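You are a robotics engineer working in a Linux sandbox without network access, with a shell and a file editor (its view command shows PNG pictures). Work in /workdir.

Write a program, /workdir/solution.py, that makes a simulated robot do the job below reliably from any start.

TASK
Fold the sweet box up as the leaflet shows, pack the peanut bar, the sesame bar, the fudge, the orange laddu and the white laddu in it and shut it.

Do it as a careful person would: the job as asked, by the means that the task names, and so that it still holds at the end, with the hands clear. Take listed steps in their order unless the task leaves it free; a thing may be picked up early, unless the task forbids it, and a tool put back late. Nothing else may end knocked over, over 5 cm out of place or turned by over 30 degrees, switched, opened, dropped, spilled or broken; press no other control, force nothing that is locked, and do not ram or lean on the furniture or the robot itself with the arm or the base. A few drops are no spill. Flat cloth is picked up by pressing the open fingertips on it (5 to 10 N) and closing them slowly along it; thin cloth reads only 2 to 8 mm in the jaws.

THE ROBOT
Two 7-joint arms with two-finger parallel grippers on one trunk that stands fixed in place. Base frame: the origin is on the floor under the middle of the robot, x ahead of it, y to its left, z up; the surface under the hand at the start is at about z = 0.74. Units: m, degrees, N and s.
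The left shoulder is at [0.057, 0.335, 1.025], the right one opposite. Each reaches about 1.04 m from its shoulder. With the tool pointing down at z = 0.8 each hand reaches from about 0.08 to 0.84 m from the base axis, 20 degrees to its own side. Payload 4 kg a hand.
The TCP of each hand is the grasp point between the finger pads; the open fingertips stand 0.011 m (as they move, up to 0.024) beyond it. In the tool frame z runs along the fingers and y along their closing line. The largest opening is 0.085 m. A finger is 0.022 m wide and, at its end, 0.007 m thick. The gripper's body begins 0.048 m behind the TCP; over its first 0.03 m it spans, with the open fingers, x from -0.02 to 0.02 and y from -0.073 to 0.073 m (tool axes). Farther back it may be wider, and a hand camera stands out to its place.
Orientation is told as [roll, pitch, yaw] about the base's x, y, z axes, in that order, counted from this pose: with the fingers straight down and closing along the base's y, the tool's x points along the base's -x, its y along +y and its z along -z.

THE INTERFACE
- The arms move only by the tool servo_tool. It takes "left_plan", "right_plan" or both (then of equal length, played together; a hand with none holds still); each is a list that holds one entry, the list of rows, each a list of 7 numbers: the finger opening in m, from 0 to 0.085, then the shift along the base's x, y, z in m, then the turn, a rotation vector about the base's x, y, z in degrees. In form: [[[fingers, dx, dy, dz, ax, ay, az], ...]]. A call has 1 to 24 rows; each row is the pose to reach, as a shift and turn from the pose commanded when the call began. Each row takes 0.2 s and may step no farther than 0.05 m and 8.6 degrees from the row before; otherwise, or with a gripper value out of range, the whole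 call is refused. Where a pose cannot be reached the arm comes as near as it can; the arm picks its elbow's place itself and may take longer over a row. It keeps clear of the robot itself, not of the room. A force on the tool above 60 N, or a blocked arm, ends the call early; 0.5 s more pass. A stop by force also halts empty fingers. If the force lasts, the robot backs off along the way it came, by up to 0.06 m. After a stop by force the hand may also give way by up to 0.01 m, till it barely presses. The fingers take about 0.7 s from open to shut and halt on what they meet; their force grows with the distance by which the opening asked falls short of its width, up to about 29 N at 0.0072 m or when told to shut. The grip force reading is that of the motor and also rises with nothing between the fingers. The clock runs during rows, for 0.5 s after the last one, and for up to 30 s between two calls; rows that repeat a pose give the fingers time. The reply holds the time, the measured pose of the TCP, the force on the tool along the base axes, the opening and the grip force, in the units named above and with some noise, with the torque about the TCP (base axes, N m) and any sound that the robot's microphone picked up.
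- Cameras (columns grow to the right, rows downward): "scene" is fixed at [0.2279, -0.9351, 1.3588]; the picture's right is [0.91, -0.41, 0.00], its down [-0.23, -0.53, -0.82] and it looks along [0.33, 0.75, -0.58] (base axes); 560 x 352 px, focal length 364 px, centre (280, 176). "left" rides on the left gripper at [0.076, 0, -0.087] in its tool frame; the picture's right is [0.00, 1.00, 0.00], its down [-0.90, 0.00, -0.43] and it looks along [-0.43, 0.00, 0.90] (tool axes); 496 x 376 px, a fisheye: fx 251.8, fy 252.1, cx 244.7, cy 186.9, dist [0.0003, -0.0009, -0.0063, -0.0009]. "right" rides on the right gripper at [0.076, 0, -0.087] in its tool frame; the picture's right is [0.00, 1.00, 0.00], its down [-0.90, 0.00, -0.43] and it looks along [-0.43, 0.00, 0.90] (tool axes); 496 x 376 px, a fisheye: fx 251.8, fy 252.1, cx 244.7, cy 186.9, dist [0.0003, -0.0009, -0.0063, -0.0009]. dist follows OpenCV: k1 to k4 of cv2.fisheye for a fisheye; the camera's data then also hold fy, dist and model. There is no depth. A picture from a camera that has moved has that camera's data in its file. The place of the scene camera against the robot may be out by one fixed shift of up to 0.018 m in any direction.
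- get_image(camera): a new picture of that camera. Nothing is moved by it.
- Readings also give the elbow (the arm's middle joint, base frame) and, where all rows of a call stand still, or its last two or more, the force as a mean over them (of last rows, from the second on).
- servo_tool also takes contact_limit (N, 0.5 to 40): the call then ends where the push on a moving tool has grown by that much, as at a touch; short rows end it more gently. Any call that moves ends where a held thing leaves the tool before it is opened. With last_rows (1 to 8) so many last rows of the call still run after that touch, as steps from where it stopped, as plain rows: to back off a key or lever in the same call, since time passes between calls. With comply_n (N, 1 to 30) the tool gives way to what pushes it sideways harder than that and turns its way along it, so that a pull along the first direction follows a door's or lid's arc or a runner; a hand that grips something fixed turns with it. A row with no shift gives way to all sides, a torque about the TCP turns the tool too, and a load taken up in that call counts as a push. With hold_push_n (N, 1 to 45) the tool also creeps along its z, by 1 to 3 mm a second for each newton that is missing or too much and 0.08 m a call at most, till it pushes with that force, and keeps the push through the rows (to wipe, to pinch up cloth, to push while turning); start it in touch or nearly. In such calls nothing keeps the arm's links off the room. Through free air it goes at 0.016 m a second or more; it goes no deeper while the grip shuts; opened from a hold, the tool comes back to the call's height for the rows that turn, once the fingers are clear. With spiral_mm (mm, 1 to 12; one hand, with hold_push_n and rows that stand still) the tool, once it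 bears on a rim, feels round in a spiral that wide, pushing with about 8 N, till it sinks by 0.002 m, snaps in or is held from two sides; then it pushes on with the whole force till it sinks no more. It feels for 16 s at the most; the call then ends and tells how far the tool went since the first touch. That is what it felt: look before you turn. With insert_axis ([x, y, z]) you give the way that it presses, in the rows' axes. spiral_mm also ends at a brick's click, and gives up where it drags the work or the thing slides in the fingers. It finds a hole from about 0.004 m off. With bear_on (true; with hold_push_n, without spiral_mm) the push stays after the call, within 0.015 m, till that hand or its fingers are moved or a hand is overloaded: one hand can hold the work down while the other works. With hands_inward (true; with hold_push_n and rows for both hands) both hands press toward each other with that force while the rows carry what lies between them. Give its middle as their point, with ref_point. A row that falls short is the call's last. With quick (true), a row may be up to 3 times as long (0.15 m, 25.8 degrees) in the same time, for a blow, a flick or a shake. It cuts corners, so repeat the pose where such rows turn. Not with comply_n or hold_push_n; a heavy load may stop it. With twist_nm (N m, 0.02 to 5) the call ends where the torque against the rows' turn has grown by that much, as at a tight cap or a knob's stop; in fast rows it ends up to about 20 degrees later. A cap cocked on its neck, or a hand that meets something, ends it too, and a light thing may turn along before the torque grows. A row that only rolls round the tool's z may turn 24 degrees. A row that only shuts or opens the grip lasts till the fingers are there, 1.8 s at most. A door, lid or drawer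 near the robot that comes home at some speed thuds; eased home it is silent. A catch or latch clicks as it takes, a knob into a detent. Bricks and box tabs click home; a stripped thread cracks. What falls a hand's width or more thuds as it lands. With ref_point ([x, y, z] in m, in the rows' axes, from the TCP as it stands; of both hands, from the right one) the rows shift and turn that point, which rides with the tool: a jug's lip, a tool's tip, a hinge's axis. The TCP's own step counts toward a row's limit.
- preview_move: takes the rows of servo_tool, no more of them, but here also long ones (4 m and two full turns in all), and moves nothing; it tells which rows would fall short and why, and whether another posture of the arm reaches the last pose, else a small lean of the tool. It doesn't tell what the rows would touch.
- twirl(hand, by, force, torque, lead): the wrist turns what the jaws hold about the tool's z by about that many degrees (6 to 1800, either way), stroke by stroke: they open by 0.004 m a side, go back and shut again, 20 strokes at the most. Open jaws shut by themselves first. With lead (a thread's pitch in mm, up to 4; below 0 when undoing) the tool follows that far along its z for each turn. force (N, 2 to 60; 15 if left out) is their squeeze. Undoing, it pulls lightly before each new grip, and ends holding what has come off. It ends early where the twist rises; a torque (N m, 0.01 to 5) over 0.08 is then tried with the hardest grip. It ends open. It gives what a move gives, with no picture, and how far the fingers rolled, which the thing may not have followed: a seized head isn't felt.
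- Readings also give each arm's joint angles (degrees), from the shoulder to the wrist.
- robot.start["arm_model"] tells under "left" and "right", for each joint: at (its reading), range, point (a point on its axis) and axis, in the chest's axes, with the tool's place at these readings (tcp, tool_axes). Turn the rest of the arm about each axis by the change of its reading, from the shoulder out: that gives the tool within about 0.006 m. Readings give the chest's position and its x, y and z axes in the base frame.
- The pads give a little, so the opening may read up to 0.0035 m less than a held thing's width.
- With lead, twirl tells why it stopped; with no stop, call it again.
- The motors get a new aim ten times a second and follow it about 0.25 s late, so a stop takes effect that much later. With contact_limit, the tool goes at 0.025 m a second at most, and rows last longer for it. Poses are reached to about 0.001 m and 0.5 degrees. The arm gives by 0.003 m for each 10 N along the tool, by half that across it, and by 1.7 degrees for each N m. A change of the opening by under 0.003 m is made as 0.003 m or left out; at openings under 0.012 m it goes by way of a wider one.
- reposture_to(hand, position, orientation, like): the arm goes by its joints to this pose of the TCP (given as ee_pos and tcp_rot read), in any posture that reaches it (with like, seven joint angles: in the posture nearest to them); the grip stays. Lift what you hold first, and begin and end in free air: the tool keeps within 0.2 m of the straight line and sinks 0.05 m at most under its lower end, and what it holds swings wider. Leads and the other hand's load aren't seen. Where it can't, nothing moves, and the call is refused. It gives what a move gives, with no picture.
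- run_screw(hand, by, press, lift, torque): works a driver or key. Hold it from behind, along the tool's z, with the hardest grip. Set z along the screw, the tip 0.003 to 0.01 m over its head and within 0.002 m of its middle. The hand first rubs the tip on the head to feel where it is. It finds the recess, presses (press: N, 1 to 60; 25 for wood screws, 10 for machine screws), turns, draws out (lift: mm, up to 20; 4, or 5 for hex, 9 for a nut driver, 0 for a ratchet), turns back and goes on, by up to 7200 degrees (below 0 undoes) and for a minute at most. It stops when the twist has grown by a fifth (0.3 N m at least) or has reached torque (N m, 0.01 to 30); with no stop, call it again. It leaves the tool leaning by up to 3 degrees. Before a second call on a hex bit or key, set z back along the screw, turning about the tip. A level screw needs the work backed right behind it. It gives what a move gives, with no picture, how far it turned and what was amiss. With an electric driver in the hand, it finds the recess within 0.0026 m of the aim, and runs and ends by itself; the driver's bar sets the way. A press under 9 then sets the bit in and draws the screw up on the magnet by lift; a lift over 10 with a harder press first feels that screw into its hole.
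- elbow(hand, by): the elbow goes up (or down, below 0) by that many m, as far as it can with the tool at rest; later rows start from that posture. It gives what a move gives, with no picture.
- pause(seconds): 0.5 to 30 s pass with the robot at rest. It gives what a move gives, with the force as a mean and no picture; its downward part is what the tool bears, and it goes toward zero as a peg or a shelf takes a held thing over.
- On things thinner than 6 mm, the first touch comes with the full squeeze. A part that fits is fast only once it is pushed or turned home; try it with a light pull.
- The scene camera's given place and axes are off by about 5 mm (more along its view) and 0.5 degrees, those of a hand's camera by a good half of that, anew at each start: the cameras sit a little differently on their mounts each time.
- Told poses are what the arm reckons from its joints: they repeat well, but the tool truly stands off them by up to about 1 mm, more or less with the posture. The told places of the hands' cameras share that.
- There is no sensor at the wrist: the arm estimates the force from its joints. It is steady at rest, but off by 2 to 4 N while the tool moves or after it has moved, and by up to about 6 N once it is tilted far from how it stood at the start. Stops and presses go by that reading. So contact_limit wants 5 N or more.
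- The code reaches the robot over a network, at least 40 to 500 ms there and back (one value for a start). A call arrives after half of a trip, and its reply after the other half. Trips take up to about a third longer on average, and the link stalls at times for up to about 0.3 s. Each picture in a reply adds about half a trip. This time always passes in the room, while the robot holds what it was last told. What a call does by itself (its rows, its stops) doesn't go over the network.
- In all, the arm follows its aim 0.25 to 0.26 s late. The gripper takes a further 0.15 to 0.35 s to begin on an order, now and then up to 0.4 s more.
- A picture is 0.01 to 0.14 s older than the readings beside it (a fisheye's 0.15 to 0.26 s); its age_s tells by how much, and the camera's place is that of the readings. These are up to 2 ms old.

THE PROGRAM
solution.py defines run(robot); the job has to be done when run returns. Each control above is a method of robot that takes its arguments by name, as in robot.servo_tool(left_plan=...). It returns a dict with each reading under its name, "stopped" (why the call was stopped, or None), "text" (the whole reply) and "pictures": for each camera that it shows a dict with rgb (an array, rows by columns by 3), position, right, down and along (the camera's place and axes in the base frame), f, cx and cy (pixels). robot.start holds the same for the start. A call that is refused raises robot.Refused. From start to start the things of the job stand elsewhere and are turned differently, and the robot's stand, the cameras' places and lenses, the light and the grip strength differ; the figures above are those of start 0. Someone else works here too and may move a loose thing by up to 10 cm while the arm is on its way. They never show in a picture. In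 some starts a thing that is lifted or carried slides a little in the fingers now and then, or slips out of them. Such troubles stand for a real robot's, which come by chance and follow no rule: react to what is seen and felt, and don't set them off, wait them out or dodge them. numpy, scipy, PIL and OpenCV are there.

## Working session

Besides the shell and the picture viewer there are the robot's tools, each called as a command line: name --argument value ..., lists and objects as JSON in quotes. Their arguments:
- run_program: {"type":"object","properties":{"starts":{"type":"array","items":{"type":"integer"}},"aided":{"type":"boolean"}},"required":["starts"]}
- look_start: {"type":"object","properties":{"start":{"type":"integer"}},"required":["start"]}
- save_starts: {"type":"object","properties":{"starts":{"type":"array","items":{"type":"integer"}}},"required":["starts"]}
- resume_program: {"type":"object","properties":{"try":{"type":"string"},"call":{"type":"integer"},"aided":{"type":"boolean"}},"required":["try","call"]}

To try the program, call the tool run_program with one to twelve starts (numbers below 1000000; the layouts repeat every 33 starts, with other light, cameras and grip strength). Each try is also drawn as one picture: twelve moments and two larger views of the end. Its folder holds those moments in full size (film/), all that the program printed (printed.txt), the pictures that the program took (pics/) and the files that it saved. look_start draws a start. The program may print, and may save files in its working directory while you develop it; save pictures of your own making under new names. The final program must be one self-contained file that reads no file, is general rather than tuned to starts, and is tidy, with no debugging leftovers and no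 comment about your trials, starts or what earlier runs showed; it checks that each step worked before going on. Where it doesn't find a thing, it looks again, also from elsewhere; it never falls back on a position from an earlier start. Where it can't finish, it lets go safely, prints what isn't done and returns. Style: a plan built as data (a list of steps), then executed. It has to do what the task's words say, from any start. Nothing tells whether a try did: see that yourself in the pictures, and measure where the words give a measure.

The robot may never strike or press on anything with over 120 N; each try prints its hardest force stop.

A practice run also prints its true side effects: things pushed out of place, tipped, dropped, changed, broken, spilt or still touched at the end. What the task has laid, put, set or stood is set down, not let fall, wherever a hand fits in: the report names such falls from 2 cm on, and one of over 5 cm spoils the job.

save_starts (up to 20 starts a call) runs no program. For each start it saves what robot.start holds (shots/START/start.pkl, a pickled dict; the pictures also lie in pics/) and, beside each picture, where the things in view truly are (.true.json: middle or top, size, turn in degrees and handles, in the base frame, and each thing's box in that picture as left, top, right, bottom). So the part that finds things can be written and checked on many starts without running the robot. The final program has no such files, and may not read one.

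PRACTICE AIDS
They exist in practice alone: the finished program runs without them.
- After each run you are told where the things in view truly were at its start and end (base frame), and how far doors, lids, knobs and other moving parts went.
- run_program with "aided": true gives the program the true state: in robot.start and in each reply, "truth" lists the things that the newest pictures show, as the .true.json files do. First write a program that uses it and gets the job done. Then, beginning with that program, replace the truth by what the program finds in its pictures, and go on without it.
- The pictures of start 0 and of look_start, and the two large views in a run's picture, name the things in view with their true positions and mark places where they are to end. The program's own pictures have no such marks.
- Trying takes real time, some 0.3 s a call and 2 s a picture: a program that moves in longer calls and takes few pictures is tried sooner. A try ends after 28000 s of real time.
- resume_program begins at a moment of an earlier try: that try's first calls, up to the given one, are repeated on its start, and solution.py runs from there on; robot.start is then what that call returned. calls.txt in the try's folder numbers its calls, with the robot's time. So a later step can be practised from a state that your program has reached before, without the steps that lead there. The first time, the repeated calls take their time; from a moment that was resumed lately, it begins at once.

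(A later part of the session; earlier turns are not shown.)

```bash
cd /workdir && cat src/a_arms.py src/b_box.py
```

```text
"""Folds the sweet box, packs the five sweets in it and shuts it.

Lengths are in mm and angles in degrees. The table frame is the robot's base
frame with z = 0 on the table top. The box frame has its origin under the
middle of the box's floor, y toward the front wall and the lid at -y.

A hand pose is (x, y, z, yaw, lean x, lean y, opening): the point between the
fingertips, the turn about the tool, and the way that the wrist leans.
"""
import itertools
import re
from collections import namedtuple

import cv2
import numpy as np
from scipy.optimize import least_squares
from scipy.spatial.transform import Rotation


class Trouble(Exception):
    """A step did not come off."""


def require(condition, complaint):
    if not condition:
        raise Trouble(complaint)


def sin(angle):
    return np.sin(np.radians(angle))


def cos(angle):
    return np.cos(np.radians(angle))


def heading(angle):
    return np.array([cos(angle), sin(angle)])


def wrap(angle, period=360):
    return (angle + period / 2) % period - period / 2


def turned(points, angle):
    return np.asarray(points, float) @ np.array([heading(angle), heading(angle + 90)])


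def rotation(vector):
    return cv2.Rodrigues(np.radians(np.asarray(vector, float)))[0]


def sweep(first, last, step):
    return np.linspace(first, last, int(np.ceil(abs(last - first) / step)) + 1)


# ---------------------------------------------------------------- the arms

HANDS = ("left", "right")
TABLE_ORIGIN = np.array([0.0, 0.0, 740.0])
SHOULDER = {"left": np.array([60.0, 330.0, 285.0]), "right": np.array([60.0, -330.0, 285.0])}
WRIST_TO_TCP = 310.0
WRIST_RANGE = (260.0, 718.0)
TOOL_DOWN = np.diag([-1.0, 1.0, -1.0])
OPEN = 85.0
FINGER_HALF_WIDTH = 11.0
FINGER_THICKNESS = 6.5
ROW_SHIFT, ROW_TURN, ROWS_PER_CALL = 46.0, 8.3, 24
MOST_GIVE = 24.0


def pose(x, y, z, yaw=0, lean=(0, 0), opening=0):
    return np.array([x, y, z, yaw, *lean, opening], float)


def shifted(q, x=0, y=0, z=0, opening=None):
    return np.r_[q[:3] + (x, y, z), q[3:6], q[6] if opening is None else opening]


def at_height(q, z):
    return shifted(q, z=z - q[2])


def tool_axes(q):
    return rotation((-q[5], q[4], 0)) @ rotation((0, 0, q[3])) @ TOOL_DOWN


def tip_length(opening):
    """How far the fingertips stand beyond the TCP; they swing on links."""
    return np.sqrt(57.5 ** 2 - (opening / 2 - 5.7) ** 2) - 33


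def tcp_of(q):
    return q[:3] - tool_axes(q)[:, 2] * tip_length(q[6])


def stretch(hand, q):
    """The distance from the shoulder to the wrist."""
    return np.linalg.norm(tcp_of(q) - WRIST_TO_TCP * tool_axes(q)[:, 2] - SHOULDER[hand])


def reaches(hand, *poses):
    return all(WRIST_RANGE[0] < stretch(hand, q) < WRIST_RANGE[1] for q in poses)


def wrist_turns(hand, q):
    """Whether the last joint has this yaw well within its range."""
    x, y = q[:2] - SHOULDER[hand][:2]
    return abs(abs(q[3] - np.degrees(np.arctan2(y, x))) - 137) < 155


class Arms:
    """Moves the hands through poses of the table frame."""

    def __init__(self, robot):
        self.robot = robot
        self.reading = robot.start
        self.aim = {hand: self.measured(hand) for hand in HANDS}
        self.clicks = 0

    def measured(self, hand, opening=None):
        reading = self.reading
        if opening is None:
            opening = min(OPEN, 1000 * reading[hand + "_width"])
        turn = Rotation.from_euler("xyz", reading[hand + "_tcp_rot"], degrees=True).as_matrix()
        up = turn[:, 2]
        lean = up[:2] / max(np.hypot(*up[:2]), 1e-9) * np.degrees(np.arccos(min(up[2], 1)))
        level = rotation((lean[1], -lean[0], 0)) @ turn
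        about = (reading[hand + "_joint angles"][6] - 135) * (1 if hand == "right" else -1)
        yaw = about + wrap(np.degrees(np.arctan2(level[1, 0], level[0, 0])) - about)
        tcp = 1000 * np.array(reading[hand + "_ee_pos"]) - TABLE_ORIGIN
        return pose(*(tcp - up * tip_length(opening)), yaw, lean, opening)

    def force(self, hand):
        return np.array(self.reading[hand + "_contact_force"])

    def grip_force(self, hand):
        return self.reading[hand + "_gripper_force"]

    def rows(self, paths, step):
        """Cuts the paths, which are played side by side, into rows short enough."""
        rows = [{hand: self.aim[hand] for hand in paths}]
        for i in range(max(map(len, paths.values()))):
            legs = {hand: (rows[-1][hand], path[min(i, len(path) - 1)]) for hand, path in paths.items()}
            count = max(max(np.linalg.norm((b - a)[:3]) / step,
                            np.linalg.norm(tcp_of(b) - tcp_of(a)) / ROW_SHIFT,
                            (abs(b[3] - a[3]) + np.linalg.norm((b - a)[4:6])) / ROW_TURN)
                        for a, b in legs.values())
            count = max(1, int(np.ceil(count - 1e-6)))
            rows += [{hand: a + (b - a) * (k + 1) / count for hand, (a, b) in legs.items()}
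                     for k in range(count)]
        return rows[1:]

    def move(self, paths, step=42, carrying=False, **options):
        """Plays the paths, at most `step` a row. Returns why it was stopped, or None."""
        rows = self.rows(paths, step)
        while rows:
            batch, before = rows[:ROWS_PER_CALL], dict(self.aim)
            plans = {hand + "_plan": [[self.servo_row(hand, row[hand]) for row in batch]] for hand in batch[0]}
            self.reading = self.robot.servo_tool(**plans, **options)
            self.aim.update(batch[-1])
            text, stopped = self.reading["text"], self.reading["stopped"]
            self.clicks += sum(line.count("click") for line in text.splitlines() if "heard" in line)
            if not stopped and "out of reach" not in text:
                rows = rows[ROWS_PER_CALL:]
                continue
            for hand in HANDS if stopped else paths:
                self.aim[hand] = self.measured(hand, self.aim[hand][6])
            row = re.search(r"stopped in row (\d+)", text)
            if carrying or "left the tool" not in text:
                return str(stopped or "out of reach")
            # Card that gives way between the fingers counts as a lost load: take up both aims again.
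            rows = [{**before, **rest} for rest in rows[min(int(row[1]) if row else len(batch), len(rows) - 1):]]
        return None

    def servo_row(self, hand, q):
        start = self.aim[hand]
        turn = Rotation.from_matrix(tool_axes(q) @ tool_axes(start).T).as_rotvec(degrees=True)
        return np.r_[np.clip(q[6], 0, OPEN) / 1000, (tcp_of(q) - tcp_of(start)) / 1000, turn].tolist()


# ------------------------------------------------------------- the cameras

WOOD = np.array([128.0, 88.0, 70.0], np.float32)
# A camera's errors: shift (3), turn (3), zoom in percent, and how far bright edges spread in pixels.
CAMERA_DOUBT = np.array([3.0, 3.0, 4.0, 0.4, 0.4, 0.4, 0.6, 0.5])


def sample(image, pixels, outside=0):
    pixels = np.asarray(pixels, np.float32)
    return cv2.remap(image, pixels[..., 0], pixels[..., 1], cv2.INTER_LINEAR, borderValue=outside)


def disc(radius):
    return cv2.getStructuringElement(cv2.MORPH_ELLIPSE, (2 * radius + 1,) * 2)


def grid(xs, ys, z):
    return np.stack(np.broadcast_arrays(xs[:, None], ys[None, :], float(z)), -1)


class View:
    """A picture of a hand's fisheye camera, its colours balanced on the table's wood."""

    def __init__(self, hand, picture, gain, errors):
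        self.hand = hand
        self.picture = picture
        self.correct(errors)
        self.rgb = picture["rgb"].astype(np.float32) * gain
        red, green, blue = cv2.split(cv2.GaussianBlur(self.rgb, (0, 0), 0.7))
        self.yellowness = green - blue
        self.card = ((green - blue > 0.33 * green + 8) & (green < 1.1 * red)).astype(np.float32)
        self.wood = ((red > 1.17 * green) & (red < 1.9 * green) & (blue > 0.62 * green)
                     & (red > 50) & (green < 165)).astype(np.float32)
        black = ((red < 1.3 * blue + 4) & (red < 75)).astype(np.uint8)
        black = cv2.dilate(cv2.morphologyEx(black, cv2.MORPH_OPEN, disc(3)), disc(4))
        self.clear = 1 - black.astype(np.float32)

    def correct(self, errors):
        picture = self.picture
        axes = np.array([picture["right"], picture["down"], picture["along"]])
        self.at = 1000 * np.array(picture["position"]) - TABLE_ORIGIN + errors[:3] @ axes
        self.axes = rotation(errors[3:6]) @ axes
        self.focal = np.array([picture["f"], picture["fy"]]) * (1 + errors[6] / 100)
        self.centre = np.array([picture["cx"], picture["cy"]])
        self.spread = errors[7]

    def distortion(self, angle):
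        return np.polyval([*self.picture["dist"][::-1], 1], angle ** 2)

    def project(self, points):
        seen = (points - self.at) @ self.axes.T
        aside = np.hypot(seen[..., 0], seen[..., 1]) + 1e-9
        angle = np.minimum(np.arctan2(aside, seen[..., 2]), 1.5)
        return seen[..., :2] * (angle * self.distortion(angle) / aside)[..., None] * self.focal + self.centre

    def rays(self, pixels):
        flat = (pixels - self.centre) / self.focal
        radius = np.linalg.norm(flat, axis=1) + 1e-9
        angle = radius
        for _ in range(4):
            angle = radius / self.distortion(np.minimum(angle, 1.5))
        return np.c_[flat * (np.sin(angle) / radius)[:, None], np.cos(angle)] @ self.axes


def colour_gain(hand, pictures):
    """The factors that give the table the same colour in every camera and light."""
    colours = []
    for picture in pictures:
        view = View(hand, picture, np.ones(3, np.float32), np.zeros(8))
        pixels = view.project(grid(sweep(530, 760, 6), sweep(-650, 380, 6), 0))
        colours.append(sample(view.rgb, pixels)[np.linalg.norm(pixels - view.centre, axis=-1) < 220])
    colours = np.concatenate(colours)
    red, green, blue = colours.T
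    wood = (red > 1.15 * green) & (red > 60) & (blue > 0.55 * green)
    require(wood.sum() > 100, "the table isn't in view")
    return WOOD / np.median(colours[wood], axis=0)


# ----------------------------------------------------------------- the box

CARD = 3.0
SIDE_X, EAR_Y, WALL_Y = 91.5, 93.3, 96.6
WALL_HEIGHT, LID_LENGTH, FLAP_LENGTH = 51.0, 183.0, 42.0

# A panel of the flat blank hangs on its parent by a crease through `hinge`, and lies toward `out`.
Panel = namedtuple("Panel", "parent hinge out outline")


def mirrored(outline, sx=-1, sy=1):
    return [(sx * x, sy * y) for x, y in outline]


def symmetric(half):
    return half + mirrored(half)[::-1]


def make_panels():
    side = [(91.5, -93.3), (142.7, -93.3), (142.7, 93.3), (91.5, 93.3)]
    ear = [(94.5, 93.3), (140.5, 93.3), (140.5, 133), (130, 152.5), (94.5, 152.5)]
    wing = [(86.8, -155), (96, -158), (106, -166), (117, -181), (128, -201), (128, -307), (86.8, -323)]
    inner = [(89, 154.3), (86.5, 202.5), (67, 202.5), (64, 205.5), (35, 205.5), (32, 202.5)]
    panels = {
        "floor": (None, (0, 0), (1, 0), symmetric([(91.5, -96.6), (91.5, 96.6)])),
        "front wall": ("floor", (0, 96.6), (0, 1), symmetric([(92.5, 96.6), (92.5, 147.6)])),
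        "wall top": ("front wall", (0, 147.6), (0, 1), symmetric([(89, 147.6), (89, 154.3)])),
        "inner wall": ("wall top", (0, 154.3), (0, 1), symmetric(inner)),
        "back wall": ("floor", (0, -96.6), (0, -1), symmetric([(90.5, -96.6), (90.5, -147.5)])),
        "lid": ("back wall", (0, -147.5), (0, -1), symmetric([(86.8, -147.5), (86.8, -330.5)])),
        "flap": ("lid", (0, -330.5), (0, -1), symmetric([(81, -330.5), (69, -372.5)])),
    }
    for end, sx in (("near", -1), ("far", 1)):
        panels[end + " side"] = ("floor", (sx * 91.5, 0), (sx, 0), mirrored(side, sx))
        panels[end + " front ear"] = (end + " side", (0, 93.3), (0, 1), mirrored(ear, sx))
        panels[end + " back ear"] = (end + " side", (0, -93.3), (0, -1), mirrored(ear, sx, -1))
        panels[end + " wing"] = ("lid", (sx * 86.8, 0), (sx, 0), mirrored(wing, sx))
    return {name: Panel(parent, *(np.array(part, float) for part in parts))
            for name, (parent, *parts) in panels.items()}


PANELS = make_panels()
NAMES = list(PANELS)
CREASES = NAMES[1:]
NOTHING, CUT_EDGE = -1, -2
MAP_CORNER, MAP_SCALE = np.array([-150.0, -380.0]), 3


def make_panel_map():
    """A raster of the flat blank that holds each panel's number."""
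    raster = np.full((300 * MAP_SCALE, 592 * MAP_SCALE), NOTHING, np.int16)
    for number, panel in enumerate(PANELS.values()):
        corners = (panel.outline - MAP_CORNER)[:, ::-1] * MAP_SCALE
        cv2.fillPoly(raster, [corners.astype(np.int32)], number)
    return raster


def make_rim():
    """Points along the panels' outlines: panel number, place and outward normal."""
    rim = []
    for number, panel in enumerate(PANELS.values()):
        sense = np.sign(cv2.contourArea(panel.outline.astype(np.float32), True))
        for a, b in zip(panel.outline, np.roll(panel.outline, -1, 0)):
            length = np.linalg.norm(b - a)
            along = (b - a) / length
            if length > 9:
                rim += [(number, *(a + s * along), *turned(along, -90 * sense)) for s in sweep(4, length - 4, 6)]
    rim = np.array(rim)
    return rim[:, 0].astype(int), rim[:, 1:3], rim[:, 3:5]


PANEL_MAP = make_panel_map()
RIM_PANEL, RIM_POINT, RIM_NORMAL = make_rim()


def family(name):
    """A panel and all that hangs on it."""
    return [name] + [n for child in NAMES if PANELS[child].parent == name for n in family(child)]


class Box:
    """Where the box lies and how far each crease is folded, kept up to date from pictures."""

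    def __init__(self, place=(0, 0, 0)):
        self.place = np.array(place, float)
        self.angle = dict.fromkeys(CREASES, 0.0)

    def to_table(self, q):
        yaw = self.place[2]
        return np.r_[turned(q[:2], yaw) + self.place[:2], q[2], q[3] + yaw, turned(q[4:6], yaw), q[6]]

    def from_table(self, q):
        yaw = self.place[2]
        return np.r_[self.local(q[:2]), q[2], q[3] - yaw, turned(q[4:6], -yaw), q[6]]

    def local(self, points):
        return turned(points - self.place[:2], -self.place[2])

    def frames(self):
        """For each panel, the turn and shift that take the flat blank to the table frame."""
        turns, shifts = [rotation((0, 0, self.place[2]))], [np.r_[self.place[:2], 0]]
        for name in CREASES:
            parent, hinge, out, _ = PANELS[name]
            number = NAMES.index(parent)
            fold = rotation(np.array([out[1], -out[0], 0]) * self.angle[name])
            pivot = np.array([*hinge, CARD / 2])
            turns.append(turns[number] @ fold)
            shifts.append(turns[number] @ (pivot - fold @ pivot) + shifts[number])
        return np.array(turns), np.array(shifts)

    def folded(self, numbers, points):
        turns, shifts = self.frames()
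        return np.einsum("nij,nj->ni", turns[numbers], points) + shifts[numbers]

    def corners(self, name):
        outline = PANELS[name].outline
        return self.folded([NAMES.index(name)] * len(outline), np.c_[outline, np.full(len(outline), CARD)])

    def cast(self, view, rays, names=NAMES):
        """What each ray meets first (a panel's number, CUT_EDGE or NOTHING), and how far off."""
        met, depth = np.full(len(rays), NOTHING), np.full(len(rays), np.inf)
        turns, shifts = self.frames()
        for number in map(NAMES.index, names):
            eye, ways = (view.at - shifts[number]) @ turns[number], rays @ turns[number]
            near = CARD if eye[2] > CARD / 2 else 0
            for level, what in ((near, number), (CARD - near, CUT_EDGE)):
                far = (level - eye[2]) / (ways[:, 2] + 1e-12)
                cell = (eye[:2] + far[:, None] * ways[:, :2] - MAP_CORNER) * MAP_SCALE
                cell = np.clip(cell, 0, np.array(PANEL_MAP.shape) - 1).astype(int)
                hit = (PANEL_MAP[cell[:, 0], cell[:, 1]] == number) & (far > 0) & (far < depth)
                met[hit], depth[hit] = what, far[hit]
        return met, depth

    def search(self, views):
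        """Finds the box roughly, anywhere on the table, by its footprint."""
        cell = 6
        xs, ys = np.arange(0, 1250, cell), np.arange(-950, 750, cell)
        votes, count = 0, 0
        for view in views:
            pixels = view.project(grid(xs, ys, CARD))
            clear = sample(view.clear, pixels)
            votes, count = votes + clear * (2 * sample(view.card, pixels) - 1), count + clear
        evidence = (votes / np.maximum(count, 1)).astype(np.float32)
        half, found = 390 // cell, []
        for yaw in range(-180, 180, 3):
            self.place = np.array([0.0, 0.0, yaw])
            shape = np.zeros((2 * half + 1,) * 2, np.float32)
            for name in NAMES:
                cv2.fillPoly(shape, [np.int32(np.round(self.corners(name)[:, 1::-1] / cell + half))], 1)
            scores = cv2.matchTemplate(evidence + 0.4 * np.abs(evidence), shape, cv2.TM_CCORR)
            _, score, _, (column, row) = cv2.minMaxLoc(scores)
            found.append((score, xs[row + half], ys[column + half], yaw))
        self.place = np.array(max(found)[1:], float)

    def scan(self, views, name, low, high):
        """Sets one crease to the angle at which the box looks most like the pictures."""
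        moving, angles = family(name), sweep(low, high, 3)
        swept = []
        for self.angle[name] in angles[::3]:
            swept += [self.corners(n) for n in moving]
        scores = np.zeros(len(angles))
        for view in views:
            area = np.zeros(view.clear.shape, np.uint8)
            cv2.fillConvexPoly(area, cv2.convexHull(np.int32(view.project(np.concatenate(swept)))), 1)
            rows, columns = np.nonzero(cv2.dilate(area, disc(6)) * view.clear)
            every = len(rows) // 6000 + 1
            rows, columns = rows[::every], columns[::every]
            rays, votes = view.rays(np.c_[columns, rows]), 2 * view.card[rows, columns] - 1
            rest, rest_depth = self.cast(view, rays, [n for n in NAMES if n not in moving])
            for k, self.angle[name] in enumerate(angles):
                met, depth = self.cast(view, rays, moving)
                scores[k] += every * votes[np.where(depth < rest_depth, met, rest) >= 0].sum()
        self.angle[name] = angles[np.argmax(scores)]

    def match_edges(self, view, reach):
        """Pairs the rim points in sight with yellow edges at most `reach` off; also counts the former."""
        turns, shifts = self.frames()
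        above = np.einsum("ni,ni->n", view.at - shifts, turns[:, :, 2]) > CARD / 2
        flat = np.c_[RIM_POINT, CARD * above[RIM_PANEL]]
        points = self.folded(RIM_PANEL, flat)
        pixels = view.project(points)
        along, outward = (view.project(self.folded(RIM_PANEL, flat + np.c_[way, np.zeros(len(way))])) - pixels
                          for way in (turned(RIM_NORMAL, 90), RIM_NORMAL))
        normals = turned(along, 90) / (np.linalg.norm(along, axis=1, keepdims=True) + 1e-9)
        normals *= np.sign(np.sum(normals * outward, axis=1, keepdims=True))
        keep = sample(view.clear, pixels[None])[0] > 0.99
        for offset in (-3, 1.5, 3.5):
            met, _ = self.cast(view, view.rays(pixels + offset * normals))
            keep &= met == RIM_PANEL if offset < 0 else met < 0
        keep[0] |= not keep.any()
        numbers, flat, pixels, normals = RIM_PANEL[keep], flat[keep], pixels[keep], normals[keep]
        scale = view.focal[0] / np.linalg.norm(points[keep] - view.at, axis=1)
        limit = np.clip(reach * scale, 2, 60)[:, None]
        offsets = np.arange(-int(limit.max()) - 4, int(limit.max()) + 5)
        lines = pixels[:, None] + offsets[None, :, None] * normals[:, None]
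        profile, card = sample(view.yellowness, lines), sample(view.card, lines)
        inner, outer = np.roll(profile, 3, 1), np.roll(profile, -3, 1)
        drop = np.roll(profile, 1, 1) - np.roll(profile, -1, 1)
        before, after = np.roll(drop, 1, 1), np.roll(drop, -1, 1)
        edge = ((drop >= before) & (drop > after) & (drop > 0.2 * inner) & (outer < 0.55 * inner)
                & (np.roll(card, 3, 1) > 0.5) & (sample(view.clear, lines) > 0.99) & (np.abs(offsets) <= limit))
        best = np.arange(len(edge)), np.argmin(np.where(edge, np.abs(offsets), 999), axis=1)
        fine = (after - before)[best] / (2 * np.maximum((2 * drop - before - after)[best], 1e-6))
        seen = pixels + (offsets[best[1]] + fine)[:, None] * normals
        return [part[edge[best]] for part in (numbers, flat, seen, normals, scale)], len(numbers)

    def fit(self, views, reaches_mm, doubt, errors=None):
        """Fits the place, the creases in `doubt` and, if given, the cameras' errors to the edges seen.

        Returns how many rim points lie on an edge, and their share of those in sight.
        """
        hands = list(errors or ())
        prior = np.r_[self.place, [self.angle[name] for name in doubt], np.zeros(8 * len(hands))]
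        spread = np.r_[30, 30, 10, list(doubt.values()), np.tile(CAMERA_DOUBT, len(hands))]

        def misses(x):
            values = prior + x * spread
            self.place = values[:3]
            self.angle.update(zip(doubt, values[3:]))
            if errors:
                errors.update(zip(hands, values[3 + len(doubt):].reshape(-1, 8)))
                for view in views:
                    view.correct(errors[view.hand])
            turns, shifts = self.frames()
            parts = []
            for view, (numbers, flat, seen, normals, scale) in zip(views, matches):
                pixels = view.project(np.einsum("nij,nj->ni", turns[numbers], flat) + shifts[numbers])
                parts.append((np.sum((pixels - seen) * normals, axis=1) + view.spread) / np.hypot(0.4, 0.4 * scale))
            return np.concatenate(parts)

        def costs(x, slack):
            miss = misses(x) / slack
            return np.r_[np.sign(miss) * np.sqrt(np.log1p(miss ** 2)), 2 * x]

        x = np.zeros(len(prior))
        for reach in reaches_mm:
            matches, counts = zip(*(self.match_edges(view, reach) for view in views))
            x = least_squares(costs, x, args=(max(1, reach / 2),), max_nfev=6, ftol=1e-3).x
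            good = np.sum(np.abs(misses(x)) < 2.5)
        return good, good / sum(counts)
```

```bash
cd /workdir && cat src/c_sweets.py src/d_paths.py
```

```text
# -------------------------------------------------------------- the sweets

# A sweet's place is (x, y, yaw); its width lies along the yaw. `slot` is its place in the box.
Sweet = namedtuple("Sweet", "shape width length height colour slot")
SWEETS = {
    "peanut bar": Sweet("bar", 40, 90, 20, (215, 145, 85), (27, -33, 0)),
    "sesame bar": Sweet("bar", 40, 90, 20, (235, 215, 170), (-27, -33, 0)),
    "fudge": Sweet("square", 44, 44, 22, (145, 190, 90), (0, 48, 0)),
    "orange laddu": Sweet("ball", 41, 41, 33, (240, 160, 55), (-53, 42, 90)),
    "white laddu": Sweet("ball", 41, 41, 33, (230, 222, 205), (53, 42, 90)),
}
SYMMETRY = {"bar": 180, "square": 90, "ball": 15}
LABEL, STRIPE, CUP, YELLOW = (225, 220, 215), (200, 75, 70), (60, 30, 25), (215, 180, 50)
SWEET_LEVEL = 20.0
LEAST_LIKENESS = 0.76

Grasp = namedtuple("Grasp", "pick put goal")


def rectangle(width, length):
    return np.array([(1, 1), (-1, 1), (-1, -1), (1, -1)]) * (width / 2, length / 2)


def circle(radius):
    return radius * heading(np.arange(0, 360, 15)).T


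def placed(outline, place):
    return turned(outline, place[2]) + place[:2]


def footprint(name, place):
    sweet = SWEETS[name]
    outline = circle(sweet.width / 2) if sweet.shape == "ball" else rectangle(sweet.width, sweet.length)
    return placed(outline, place)


def top_points(name, place):
    """Points all over the sweet's top."""
    rim = footprint(name, place)
    rim = np.concatenate([np.linspace(a, b, int(np.linalg.norm(b - a) / 5) + 1, endpoint=False)
                          for a, b in zip(rim, np.roll(rim, -1, 0))])
    points = np.concatenate([place[:2] + (rim - place[:2]) * share for share in (1, 0.75, 0.5, 0.25)])
    return np.c_[points, np.full(len(points), SWEETS[name].height)]


def layers(sweet):
    """The sweet as a stack of flat shapes: height, outline and colour."""
    colour = np.array(sweet.colour, float)
    if sweet.shape == "ball":
        cup = [(z, circle(15 + z / 3), CUP) for z in sweep(0, 16, 2)]
        return cup + [(18 + 15 * sin(a), circle(19 * cos(a)), colour * (0.75 + 0.25 * sin(a)))
                      for a in sweep(0, 80, 10)]
    parts = [(rectangle(sweet.width, sweet.length), colour)]
    if sweet.shape == "bar":
        parts.append((rectangle(sweet.width, 38), np.array(LABEL)))
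    stack = [(z, outline, 0.75 * tint) for z in sweep(0, sweet.height, 2) for outline, tint in parts]
    if sweet.shape == "bar":
        parts += [(rectangle(sweet.width, 4) + (0, y), STRIPE) for y in (-17, 17)]
    return stack + [(sweet.height, outline, tint) for outline, tint in parts]


def likeness(top_view, cell, sweet, yaw, eye, ground):
    """How well each spot of a view from above matches the sweet as it looks from `eye`."""
    half = int((np.hypot(sweet.width, sweet.length) / 2 + 16) / cell)
    paint = np.full((2 * half + 1, 2 * half + 1, 4), (*ground, 0), np.uint8)
    for z, outline, colour in layers(sweet):
        seen = eye[:2] + (turned(outline, yaw) - eye[:2]) * (eye[2] - SWEET_LEVEL) / (eye[2] - z)
        corners = np.int32(16 * (seen[:, ::-1] / cell + half))
        cv2.fillConvexPoly(paint, corners, (*map(float, colour), 1), shift=4)
    mask = cv2.dilate(paint[..., 3], disc(round(7 / cell))).astype(np.float32)
    mask /= mask.sum()
    pattern = paint[..., :3].astype(np.float32)
    pattern = cv2.GaussianBlur(pattern, (0, 0), 1.2 / cell)
    pattern -= np.einsum("ij,ijk->k", mask, pattern)
    power = np.einsum("ij,ijk->", mask, pattern ** 2)
    shared = sum(cv2.filter2D(top_view[..., k], -1, pattern[..., k] * mask) for k in range(3))
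    variance = cv2.filter2D((top_view ** 2).sum(2), -1, mask) - (cv2.filter2D(top_view, -1, mask) ** 2).sum(2)
    return shared / np.sqrt(power * np.maximum(variance, 0.35 * power))


def best_matches(view, sweet, centre, radius, cell, yaws, eye, ground, count=1):
    """The places within `radius` of `centre` that look most like the sweet, with their likeness."""
    steps = np.arange(-radius - 66, radius + 66 + cell, cell)
    xs, ys = centre[0] + steps, centre[1] + steps
    top_view = sample(view.rgb, view.project(grid(xs, ys, SWEET_LEVEL)))
    scores = np.array([likeness(top_view, cell, sweet, yaw, eye, ground) for yaw in yaws])
    inside = np.abs(steps) <= radius
    best, matches = scores.max(0) * np.outer(inside, inside), []
    for _ in range(count):
        row, column = np.unravel_index(np.argmax(best), best.shape)
        matches.append((best[row, column], np.array([xs[row], ys[column], yaws[np.argmax(scores[:, row, column])]])))
        best[np.hypot(xs[:, None] - xs[row], ys - ys[column]) < 30] = 0
    return matches


def sightings(view, name, centre, radius, ground=WOOD):
    """Likely places of one sweet in one picture, as (likeness, name, place)."""
    sweet = SWEETS[name]
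    ball = sweet.shape == "ball"
    yaws = [0] if ball else np.arange(0, SYMMETRY[sweet.shape], 12)
    found = []
    for rough, place in best_matches(view, sweet, centre, radius, 3, yaws, np.array([0, 0, 1e4]), ground, 3):
        if rough > 0.45:
            yaws = [0] if ball else place[2] + sweep(-12, 12, 2)
            eye = view.at - (*place[:2], 0)
            score, place = best_matches(view, sweet, place, 14, 1, yaws, eye, ground)[0]
            found.append((score, name, place))
    return found


def sort_out(found):
    """Gives each sweet its likeliest place that no likelier sweet has taken."""
    places = {}
    for score, name, place in sorted(found, key=lambda sighting: -sighting[0]):
        free = all(np.linalg.norm((place - other)[:2]) > 36 for other in places.values())
        if score > LEAST_LIKENESS and name not in places and free:
            places[name] = place
    return places


# ---------------------------------------------- hand poses, in the box frame

# A hand that presses the box to the table while the other one folds.
Hold = namedtuple("Hold", "hand pose force")
LEFT_ON_FLOOR = Hold("left", pose(0, 45, 9, 90, (0, 35)), 22)
RIGHT_ON_FLOOR = Hold("right", pose(0, -60, 4, -45, (0, -10)), 24)
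LEFT_ON_LID = Hold("left", pose(10, -190, 9, 120, (-18, 32)), 24)

# A free edge that a finger pad lifts: `length` from its crease and `offset` along it,
# with the push that makes it stick to the pad.
Edge = namedtuple("Edge", "hand hold length offset yaw opening push")
EDGES = {
    "near side": Edge("right", LEFT_ON_FLOOR, 51.2, -32, -270, 85, 15),
    "far side": Edge("right", LEFT_ON_FLOOR, 51.2, -32, -270, 85, 15),
    "front wall": Edge("left", RIGHT_ON_FLOOR, 105.9, 0, 180, 60, 8),
    "near wing": Edge("right", LEFT_ON_LID, 41.2, -270, -270, 85, 16),
    "far wing": Edge("right", LEFT_ON_LID, 41.2, -270, -270, 85, 16),
    "flap": Edge("right", LEFT_ON_LID, 42.0, 0, -180, 60, 15),
}


def rest_angle(fold):
    """Where a crease springs back to."""
    return 0.54 * (fold - 9.5)


def pad_at(name, tip, lean, opening):
    """The outer finger's pad ends at `tip`: so far out from the crease, and so high."""
    panel, edge = PANELS[name], EDGES[name]
    out, z = tip - opening / 2 * heading(-lean)
    spot = panel.hinge + out * panel.out + edge.offset * np.abs(panel.out[::-1])
    return pose(*spot, z, edge.yaw, lean * panel.out, opening)


def pad_behind(name, angle):
    """The pad lies against the outer face of a panel that is already off the table."""
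    edge = EDGES[name]
    lean, depth = np.interp(angle, (60, 90), (10, 0)), np.interp(angle, (50, 90), (13, 9))
    push = np.interp(angle, (18, 30, 50, 80), (3, 8, 5, 0)) * edge.push / 16
    rim = edge.length * heading(angle) + CARD / 2 * (heading(angle - 90) + (0, 1))
    tip = rim - depth * heading(max(angle, 90 - lean)) - (push, 0)
    return pad_at(name, tip, lean, np.interp(angle, (40, 90), (edge.opening, 36)))


def behind_ear(name, angle, yaw, lean):
    """The shut fingers stand against the outer face of an ear of an upright side."""
    sx, sy = PANELS[PANELS[name].parent].out[0], PANELS[name].out[1]
    axes = tool_axes(pose(0, 0, 0, yaw, lean))
    normal = np.array([sx * cos(angle), sy * sin(angle), 0])
    half = np.abs(normal @ axes[:, :2]) @ (FINGER_HALF_WIDTH, FINGER_THICKNESS) + CARD / 2
    touch = np.array([sx * (SIDE_X + 0.5 - 40 * sin(angle)), sy * (EAR_Y + 40 * cos(angle)), 36])
    return pose(*(touch + half * normal + 10 * axes[:, 2]), yaw, lean)


def behind_front(angle):
    """The inner finger's back pushes the rim of the front wall, which is still straight."""
    y, z = EDGES["front wall"].length * heading(angle) + (WALL_Y + CARD / 2 + FINGER_THICKNESS, -9.5)
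    return pose(0, y + 30, z, 180, opening=60)


def rolling(angle):
    """The inner finger rolls the inner wall over, while the outer one comes to back the front wall."""
    crease = np.array([WALL_Y, WALL_HEIGHT + CARD / 2]) + 6.7 * heading(90 + angle / 2) + CARD / 2 * heading(angle)
    if angle < 90:
        (y, z), opening = crease + 39 * heading(90 + angle) + (FINGER_THICKNESS, 0), 60
    else:
        y, z = crease + 32.5 * heading(90 + angle)
        opening = WALL_Y + CARD / 2 + np.interp(angle, (90, 120, 150), (20, 4, 0)) - y
    return pose(0, y + opening / 2, z, 180, opening=opening)


def astride_front(y, z, opening):
    return pose(0, y, z, 180, opening=opening)


def along_lid(back, lid, distance):
    """(y, z) of the point of the lid at this distance from its crease."""
    return np.array([-WALL_Y, CARD / 2]) + WALL_HEIGHT * heading(180 - back) + distance * heading(180 - back - lid)


def on_flap(back, flap, depth, opening):
    """The fingers reach so deep over the flap's rim."""
    tip = along_lid(back, 0, LID_LENGTH) + (FLAP_LENGTH - depth) * heading(180 - back - flap)
    return pose(0, *tip, -180, (0, back + flap - 90), opening)


def behind_lid(back, lid, distance, lean, opening=0, gap=0):
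    """The upper finger's tip touches the lid's outer face."""
    touch = along_lid(back, lid, distance) + (CARD / 2 + gap) * heading(270 - back - lid)
    finger = opening / 2 + (FINGER_THICKNESS if back + lid + lean < 180 else 0)
    return pose(0, *(touch - finger * heading(lean)), -180, (0, -lean), opening)


def astride_lid(gape):
    """One finger backs the back wall, the other keeps the lid down to this gape."""
    lean = gape + np.degrees(np.arcsin((17.4 * cos(gape) - 1.5 * sin(gape) - 1.5) / OPEN))
    return pose(0, *((-WALL_Y - CARD / 2, 35) + OPEN / 2 * heading(lean)), -180, (0, -lean), OPEN)


def before_flap(y, z, lean=0):
    return pose(0, y, z, 90, (0, lean), 30)


def eye_over(x, y, z, yaw, tilt=25):
    """The open hand has its camera at this point; at a tilt of 25 it looks straight down."""
    q = pose(0, 0, 0, yaw, tilt * heading(yaw), OPEN)
    return shifted(q, *((x, y, z) - tcp_of(q) - tool_axes(q) @ (76, 0, -87)))


def hand_points(q):
    """Points on the fingers, their links and the camera."""
    half = q[6] / 2
    profile = [(11, half + out, back) for out in (0, 7) for back in (0, 12, 24, 37)]
    profile += [(14, half + 16, 41), (14, half + 25, 45), (14, 45 + 0.66 * half, 50), (38, 45, 85)]
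    points = [(x * across, side * y, -back) for x, y, back in profile for across in (-1, 0, 1) for side in (-1, 1)]
    points += [(92, y, -92) for y in (-45, -22, 0, 22, 45)]
    return np.array(points) @ tool_axes(q).T + q[:3]


def room_around(q, obstacles):
    """How near the hand passes by the obstacles' top points as it comes straight down to this pose."""
    apart = hand_points(q)[:, None] - obstacles[np.linalg.norm(obstacles[:, :2] - q[:2], axis=1) < 160]
    return np.min(np.linalg.norm(apart[..., :2], axis=2)[apart[..., 2] < 2], initial=99)
```

```bash
cd /workdir && cat src/e_job.py
```

```text
# ----------------------------------------------------------------- the job

TRAVEL_Z = 90
MAP_XS, MAP_YS = np.arange(250.0, 950.0, 4), np.arange(-650.0, 520.0, 4)


class Bench:
    """The hands and eyes at the table: moving, looking and holding the box down."""

    def __init__(self, robot):
        self.robot = robot
        self.arms = Arms(robot)
        self.box = Box()
        self.gain = {}
        self.errors = {hand: np.zeros(8) for hand in HANDS}
        self.holding = None

    def move(self, step=42, **paths):
        """Moves the hands through poses of the table frame."""
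        stopped = self.arms.move(paths, step)
        require(not stopped, f"a move was stopped: {stopped}")

    def go(self, step=42, **paths):
        """Moves the hands through poses of the box frame."""
        self.move(step, **{hand: [self.box.to_table(q) for q in path] for hand, path in paths.items()})

    def travel(self, height=TRAVEL_Z, **goals):
        """Takes the hands up, across and down to poses of the table frame."""
        if self.holding and self.holding.hand in goals:
            self.holding = None
        self.move(**{hand: [at_height(q, max(q[2], height)) for q in (self.arms.aim[hand], goal)] + [goal]
                     for hand, goal in goals.items()})

    def over(self, height=TRAVEL_Z, **goals):
        """Takes the hands up, across and down to poses of the box frame."""
        self.travel(height, **{hand: self.box.to_table(q) for hand, q in goals.items()})

    def tip(self, hand):
        return self.box.from_table(self.arms.measured(hand))

    def felt(self, hand):
        force = self.arms.force(hand)
        return np.r_[turned(force[:2], -self.box.place[2]), force[2]]

    def picture(self, hand):
        return self.robot.get_image(camera=hand)["pictures"][hand]

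    def view(self, hand):
        return View(hand, self.picture(hand), self.gain[hand], self.errors[hand])

    def fits(self, views, unknown):
        box = self.box
        box.fit(views, (20, 8), {})
        for name, (low, high) in unknown.items():
            box.scan(views, name, low, high)
        count, share = box.fit(views, (5, 3), {name: 2.0 for name in CREASES if box.angle[name]})
        return count >= 40 and share > 0.5

    def look(self, *hands, unknown=None):
        """Measures the box anew; `unknown` gives the ranges of the creases that may have changed."""
        require(self.fits([self.view(hand) for hand in hands], unknown or {}), "the box isn't where it was")

    def find_box(self):
        """Looks for the box from above, and from other places if it isn't seen."""
        x, y = min(self.box.place[0], 600), self.box.place[1]
        angles = dict(self.box.angle)
        unknown = {name: (min(angle - 45, 0), 96) for name, angle in angles.items() if angle}
        for height, aside in ((290, 0), (290, 70), (380, -70)):
            self.travel(left=eye_over(x - 40, max(y + 130, -100) + aside, height, 180),
                        right=eye_over(x - 40, min(y - 170, -200) + aside, height, -180))
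            views = [self.view(hand) for hand in HANDS]
            if aside:
                self.box.angle.update(angles)
                self.box.search(views)
            if self.fits(views, unknown):
                return
        raise Trouble("the box isn't to be seen")

    def hold(self, hold, **others):
        """Presses the box down with one hand; the other one goes to its pose meanwhile."""
        hand = hold.hand
        if self.holding is hold:
            self.over(**others)
        else:
            self.over(**{hand: shifted(hold.pose, z=9)}, **others)
            self.go(8, **{hand: [shifted(hold.pose, z=-hold.force / 1.5)]})
        for _ in range(2):
            excess = self.arms.force(hand) - (0, 0, hold.force)
            if np.linalg.norm(excess) < 3.5:
                break
            aim, tip = self.arms.aim[hand], self.arms.measured(hand)
            give = aim[:3] + np.clip(excess / 1.6, -12, 12) - tip[:3]
            give *= min(1, MOST_GIVE / np.linalg.norm(give))
            self.move(5, **{hand: [np.r_[tip[:3] + give, aim[3:]]]})
        require(self.arms.force(hand)[2] > 12 and self.tip(hand)[2] < hold.pose[2] + 5, "the box isn't held down")
        self.holding = hold

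    def let_go(self):
        """Opens the fingers a little and draws both hands up and away."""
        self.holding = None
        here = {hand: self.arms.measured(hand) for hand in HANDS}
        loose = {hand: shifted(q, opening=min(q[6] + 16, OPEN)) for hand, q in here.items()}
        self.arms.move({hand: [q] * 3 + [shifted(q, *(-70 * tool_axes(q)[:, 2] * (q[2] < 260)))]
                        for hand, q in loose.items()}, 15)


class Folder(Bench):
    """The steps that fold and shut the box."""

    def prise(self, name, push):
        """Lifts a flat panel off the table: the pad pushes on its rim and carries it up by friction."""
        edge, out = EDGES[name], PANELS[name].out

        def pad(angle, inward, z=0.0):
            return pad_at(name, edge.length * heading(angle) + (-inward, z), 4, edge.opening)

        hand, inward = edge.hand, 0.8 * push
        self.go(**{hand: [pad(0, -10, 8)]})
        idle = self.felt(hand)[:2] @ out
        self.go(4, **{hand: [pad(0, -6, -0.7), pad(0, inward, -0.7)]})
        for _ in range(2):
            lack = push - (self.felt(hand)[:2] @ out - idle)
            if lack > 2:
                inward = min(inward + lack, MOST_GIVE)
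                self.go(4, **{hand: [pad(0, inward, -0.7)]})
        slide = (pad(0, 0) - self.tip(hand))[:2] @ out
        give = inward - slide

        def carried(angle):
            return pad(angle, slide + give * np.interp(angle, (20, 60), (1, 0.6)), -0.4 * give * sin(angle))

        self.go(edge.length / 7, **{hand: [carried(angle) for angle in (10, 20, 30, 40, 50, 60, 45, 30)]})
        self.go(12, **{hand: [pad(25, -10), pad(12, -10), pad(12, -10)]})
        self.box.angle[name] = rest_angle(55)
        self.look(*HANDS, unknown={name: (0, 45)})

    def fold_up(self, name, fold):
        """Turns a panel up to this angle with the other hand holding the box, and lets it spring back."""
        edge, out = EDGES[name], PANELS[name].out
        hand, above = edge.hand, pad_at(name, np.array([edge.length + 10, 75]), 4, edge.opening)
        self.hold(edge.hold, **{hand: above})
        self.look(*HANDS)
        for push in (1, 1.2):
            if self.box.angle[name] < 12:
                self.prise(name, push * edge.push)
        first = self.box.angle[name] - 6
        require(first > 6, f"the {name} stays flat")
        self.go(**{hand: [shifted(pad_behind(name, max(first, 18)), *(9 * out))]})
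        self.go(edge.length / 5, **{hand: [pad_behind(name, a) for a in sweep(max(first, 18), fold, 11)]})
        goal, onward, extra = pad_behind(name, fold), np.r_[-out * sin(fold), cos(fold)], 0
        for _ in range(3 if fold > 150 else 0):
            short = (goal - self.tip(hand))[:3] @ onward
            if short < 2 or extra >= MOST_GIVE:
                break
            extra = min(extra + 2 * short, MOST_GIVE)
            self.go(6, **{hand: [shifted(goal, *(extra * onward))]})
        back = [pad_behind(name, a) for a in sweep(fold, rest_angle(fold) - 15, 20)]
        self.go(16, **{hand: back + [shifted(back[-1], *(12 * out), 10)]})
        self.go(**{hand: [shifted(back[-1], *(12 * out), 55)] * 2})
        self.box.angle[name] = rest_angle(fold)

    def raise_panel(self, name, fold, least):
        """Folds a panel so far over that it stays up at `least` degrees."""
        unknown = {name: (0, 105), **{ear: (-66, 30) for ear in family(name)[1:]}}
        for extra in (0, 6):
            if self.box.angle[name] < least:
                self.fold_up(name, fold + extra)
                self.look(*HANDS, unknown=unknown)
        require(self.box.angle[name] >= least, f"the {name} doesn't stay up")

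    def turn_ear(self, name, hold, yaw, lean, fold, least):
        """Sweeps an ear inward, so far that it stays at `least` degrees."""
        hand = "left" if hold.hand == "right" else "right"
        self.hold(hold, **{hand: at_height(behind_ear(name, self.box.angle[name] - 20, yaw, lean), TRAVEL_Z)})
        self.look(*HANDS, unknown={name: (-66, 96)})
        path = [behind_ear(name, a, yaw, lean) for a in sweep(self.box.angle[name] - 20, fold, 15)]
        self.go(25, **{hand: [at_height(path[0], 70), path[0]]})
        self.go(14, **{hand: path[1:]})
        back = [behind_ear(name, a, yaw, lean) for a in sweep(fold, rest_angle(fold) - 20, 25)]
        self.go(25, **{hand: back[1:] + [at_height(back[-1], TRAVEL_Z)] * 2})
        self.box.angle[name] = rest_angle(fold)
        self.look(*HANDS, unknown={name: (-66, 105)})
        require(self.box.angle[name] >= least, f"the {name} doesn't stay in")

    def raise_front(self):
        self.fold_up("front wall", 90)
        self.look(*HANDS, unknown={"front wall": (0, 90)})
        require(self.box.angle["front wall"] > 25, "the front wall stays flat")

    def roll_in(self):
        """Stands the front wall up, rolls the inner wall over the ears and squeezes it to its slots."""
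        first = max(self.box.angle["front wall"] - 14, 20)
        self.hold(RIGHT_ON_FLOOR, left=shifted(behind_front(first), y=10, z=60))
        self.go(18, left=[behind_front(a) for a in sweep(first, 90, 10)])
        self.go(7, left=[rolling(a) for a in sweep(15, 90, 15)])
        self.go(4, left=[rolling(a) for a in sweep(105, 165, 15)])
        for squeeze in ((85, 8, 26), (88, 8, 20), (91, 9, 14), (93.5, 10, 8), (95, 14, 0), (97, 22, 0)):
            if self.tip("left")[6] > 11.5:
                self.go(3, left=[astride_front(*squeeze)] * 2)
        thickness = self.tip("left")[6]
        self.go(25, left=[astride_front(93.5, 16, 32)] * 3 + [astride_front(93.5, TRAVEL_Z, 32)])
        self.box.angle.update({name: 89.0 for name in CREASES if "side" in name or "front" in name})
        self.box.angle.update({"wall top": 80.0, "inner wall": 100.0})
        require(7.5 < thickness <= 11.5, "the inner wall didn't reach its slots")

    def seat_tabs(self):
        """Presses the front wall's top until both tabs have clicked into the floor."""
        press = pose(0, 88, 44, 270, opening=80)
        self.over(left=at_height(press, TRAVEL_Z), right=eye_over(0, -190, 220, -180))
        self.look(*HANDS, unknown={"front wall": (30, 93)})
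        require(self.box.angle["front wall"] > 80, "the front wall has sprung open")
        for deeper in (0, 5, 10):
            self.go(left=[at_height(press, 60)])
            self.go(4, left=[shifted(press, z=-deeper)] * 2)
            if self.arms.clicks >= 2:
                break
        self.go(15, left=[at_height(press, 75)])
        require(self.arms.clicks >= 2, "the tabs didn't click")

    def raise_back(self):
        """Takes the flap and swings the back wall upright, so that it stays off the table."""
        self.hold(LEFT_ON_FLOOR, right=on_flap(0, 55, -60, 45))
        self.look(*HANDS, unknown={"back wall": (0, 45), "flap": (15, 90)})
        back, flap = max(self.box.angle["back wall"], 0), self.box.angle["flap"] + 6
        self.go(25, right=[on_flap(back, flap, -30, 40), on_flap(back, flap, 17, 40)] + [on_flap(back, flap, 18, 0)] * 3)
        require(1.5 < self.tip("right")[6] < 6, "the flap isn't between the fingers")
        self.go(25, right=[on_flap(a, np.interp(a, (0, 90), (flap, 42)), 18, 0) for a in sweep(back, 96, 6)])
        self.go(25, right=[on_flap(a, 45, 18, 0) for a in sweep(90, 42, 6)])
        self.go(right=[on_flap(42, 45, 18, 45)] * 4 + [on_flap(42, 45, -30, 45)] * 2)
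        self.box.angle["back wall"] = 24.0
        self.look(*HANDS, unknown={"back wall": (0, 60), "lid": (-12, 30), "flap": (15, 90)})
        require(self.lid_slope() > 15, "the back wall has sunk back to the table")

    def lid_slope(self):
        """How steeply the open lid's end stands over the back wall's foot."""
        y, z = along_lid(self.box.angle["back wall"], self.box.angle["lid"], LID_LENGTH)
        return np.degrees(np.arctan2(z, -WALL_Y - y))

    def shut_lid(self):
        """Swings the lid over against the left hand as a stop, tucks the flap in and presses it home."""
        stop = pose(0, 107, 38, 90, (0, 45), 60)
        self.over(200, right=pose(0, -420, 200, -180, (0, -25)))
        self.over(left=shifted(stop, y=20, z=40))
        self.look(*HANDS, unknown={"back wall": (0, 60), "lid": (-12, 30)})
        slope = self.lid_slope()
        under = behind_lid(slope, 0, 165, 60, gap=16)
        self.go(left=[shifted(stop, y=10), stop], right=[shifted(under, y=-70, z=20), under])
        self.go(25, right=[behind_lid(a, 0, np.interp(a, (40, 90), (165, 140)), np.interp(a, (40, 90), (60, 55)),
                                      gap=np.interp(a, (slope, slope + 20), (10, 0))) for a in sweep(slope, 90, 6)]
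                + [behind_lid(90, a, 140, 55) for a in (8, 16, 24, 30)])
        self.go(12, right=[behind_lid(90, 30 + 10 * k, 140 - 55 * k, 55, min(1, 1.5 * k) * OPEN)
                           for k in sweep(0.1, 1, 0.1)] + [astride_lid(45)] * 2)
        self.box.angle.update({"back wall": 90.0, "lid": 43.0})
        self.look("left")
        self.go(10, right=[astride_lid(gape) for gape in sweep(45, 24, 5)])
        self.go(left=[pose(0, 160, 70, 90, (0, 40), 40), before_flap(160, 105), before_flap(135, 105)])
        self.box.angle["lid"] = 65.0
        self.look("left", unknown={"lid": (45, 90), "flap": (15, 90)})
        self.go(8, left=[before_flap(116, 103), before_flap(103, 88), before_flap(91, 74, 5)])
        self.go(6, left=[before_flap(84, 58.5, 12)], right=[astride_lid(19)])
        self.go(6, right=[astride_lid(gape) for gape in (15, 12, 9)])
        self.go(10, left=[before_flap(115, 59, 12), before_flap(125, 105), before_flap(125, 105)])
        self.box.angle.update({"lid": 82.0, "flap": 95.0})
        self.look("left", unknown={"lid": (60, 93), "flap": (15, 99)})
        require(self.box.angle["flap"] > 75 and self.box.angle["lid"] > 78, "the flap isn't inside")
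        self.go(left=[before_flap(72, 100)], right=[astride_lid(7)])
        stopped = self.arms.move({"left": [self.box.to_table(before_flap(72, 51))]}, 8, contact_limit=14)
        require(not stopped, "the lid doesn't go down")
        self.go(20, left=[before_flap(72, 100)], right=[shifted(astride_lid(7), y=-30, z=45)])
        self.over(left=eye_over(0, 130, 230, 180), right=eye_over(0, -190, 230, -180))
        self.box.angle.update({"lid": 90.0, "flap": 90.0})
        self.look(*HANDS, unknown={"lid": (45, 93)})
        require(self.box.angle["back wall"] + self.box.angle["lid"] > 176, "the lid has come up again")
```

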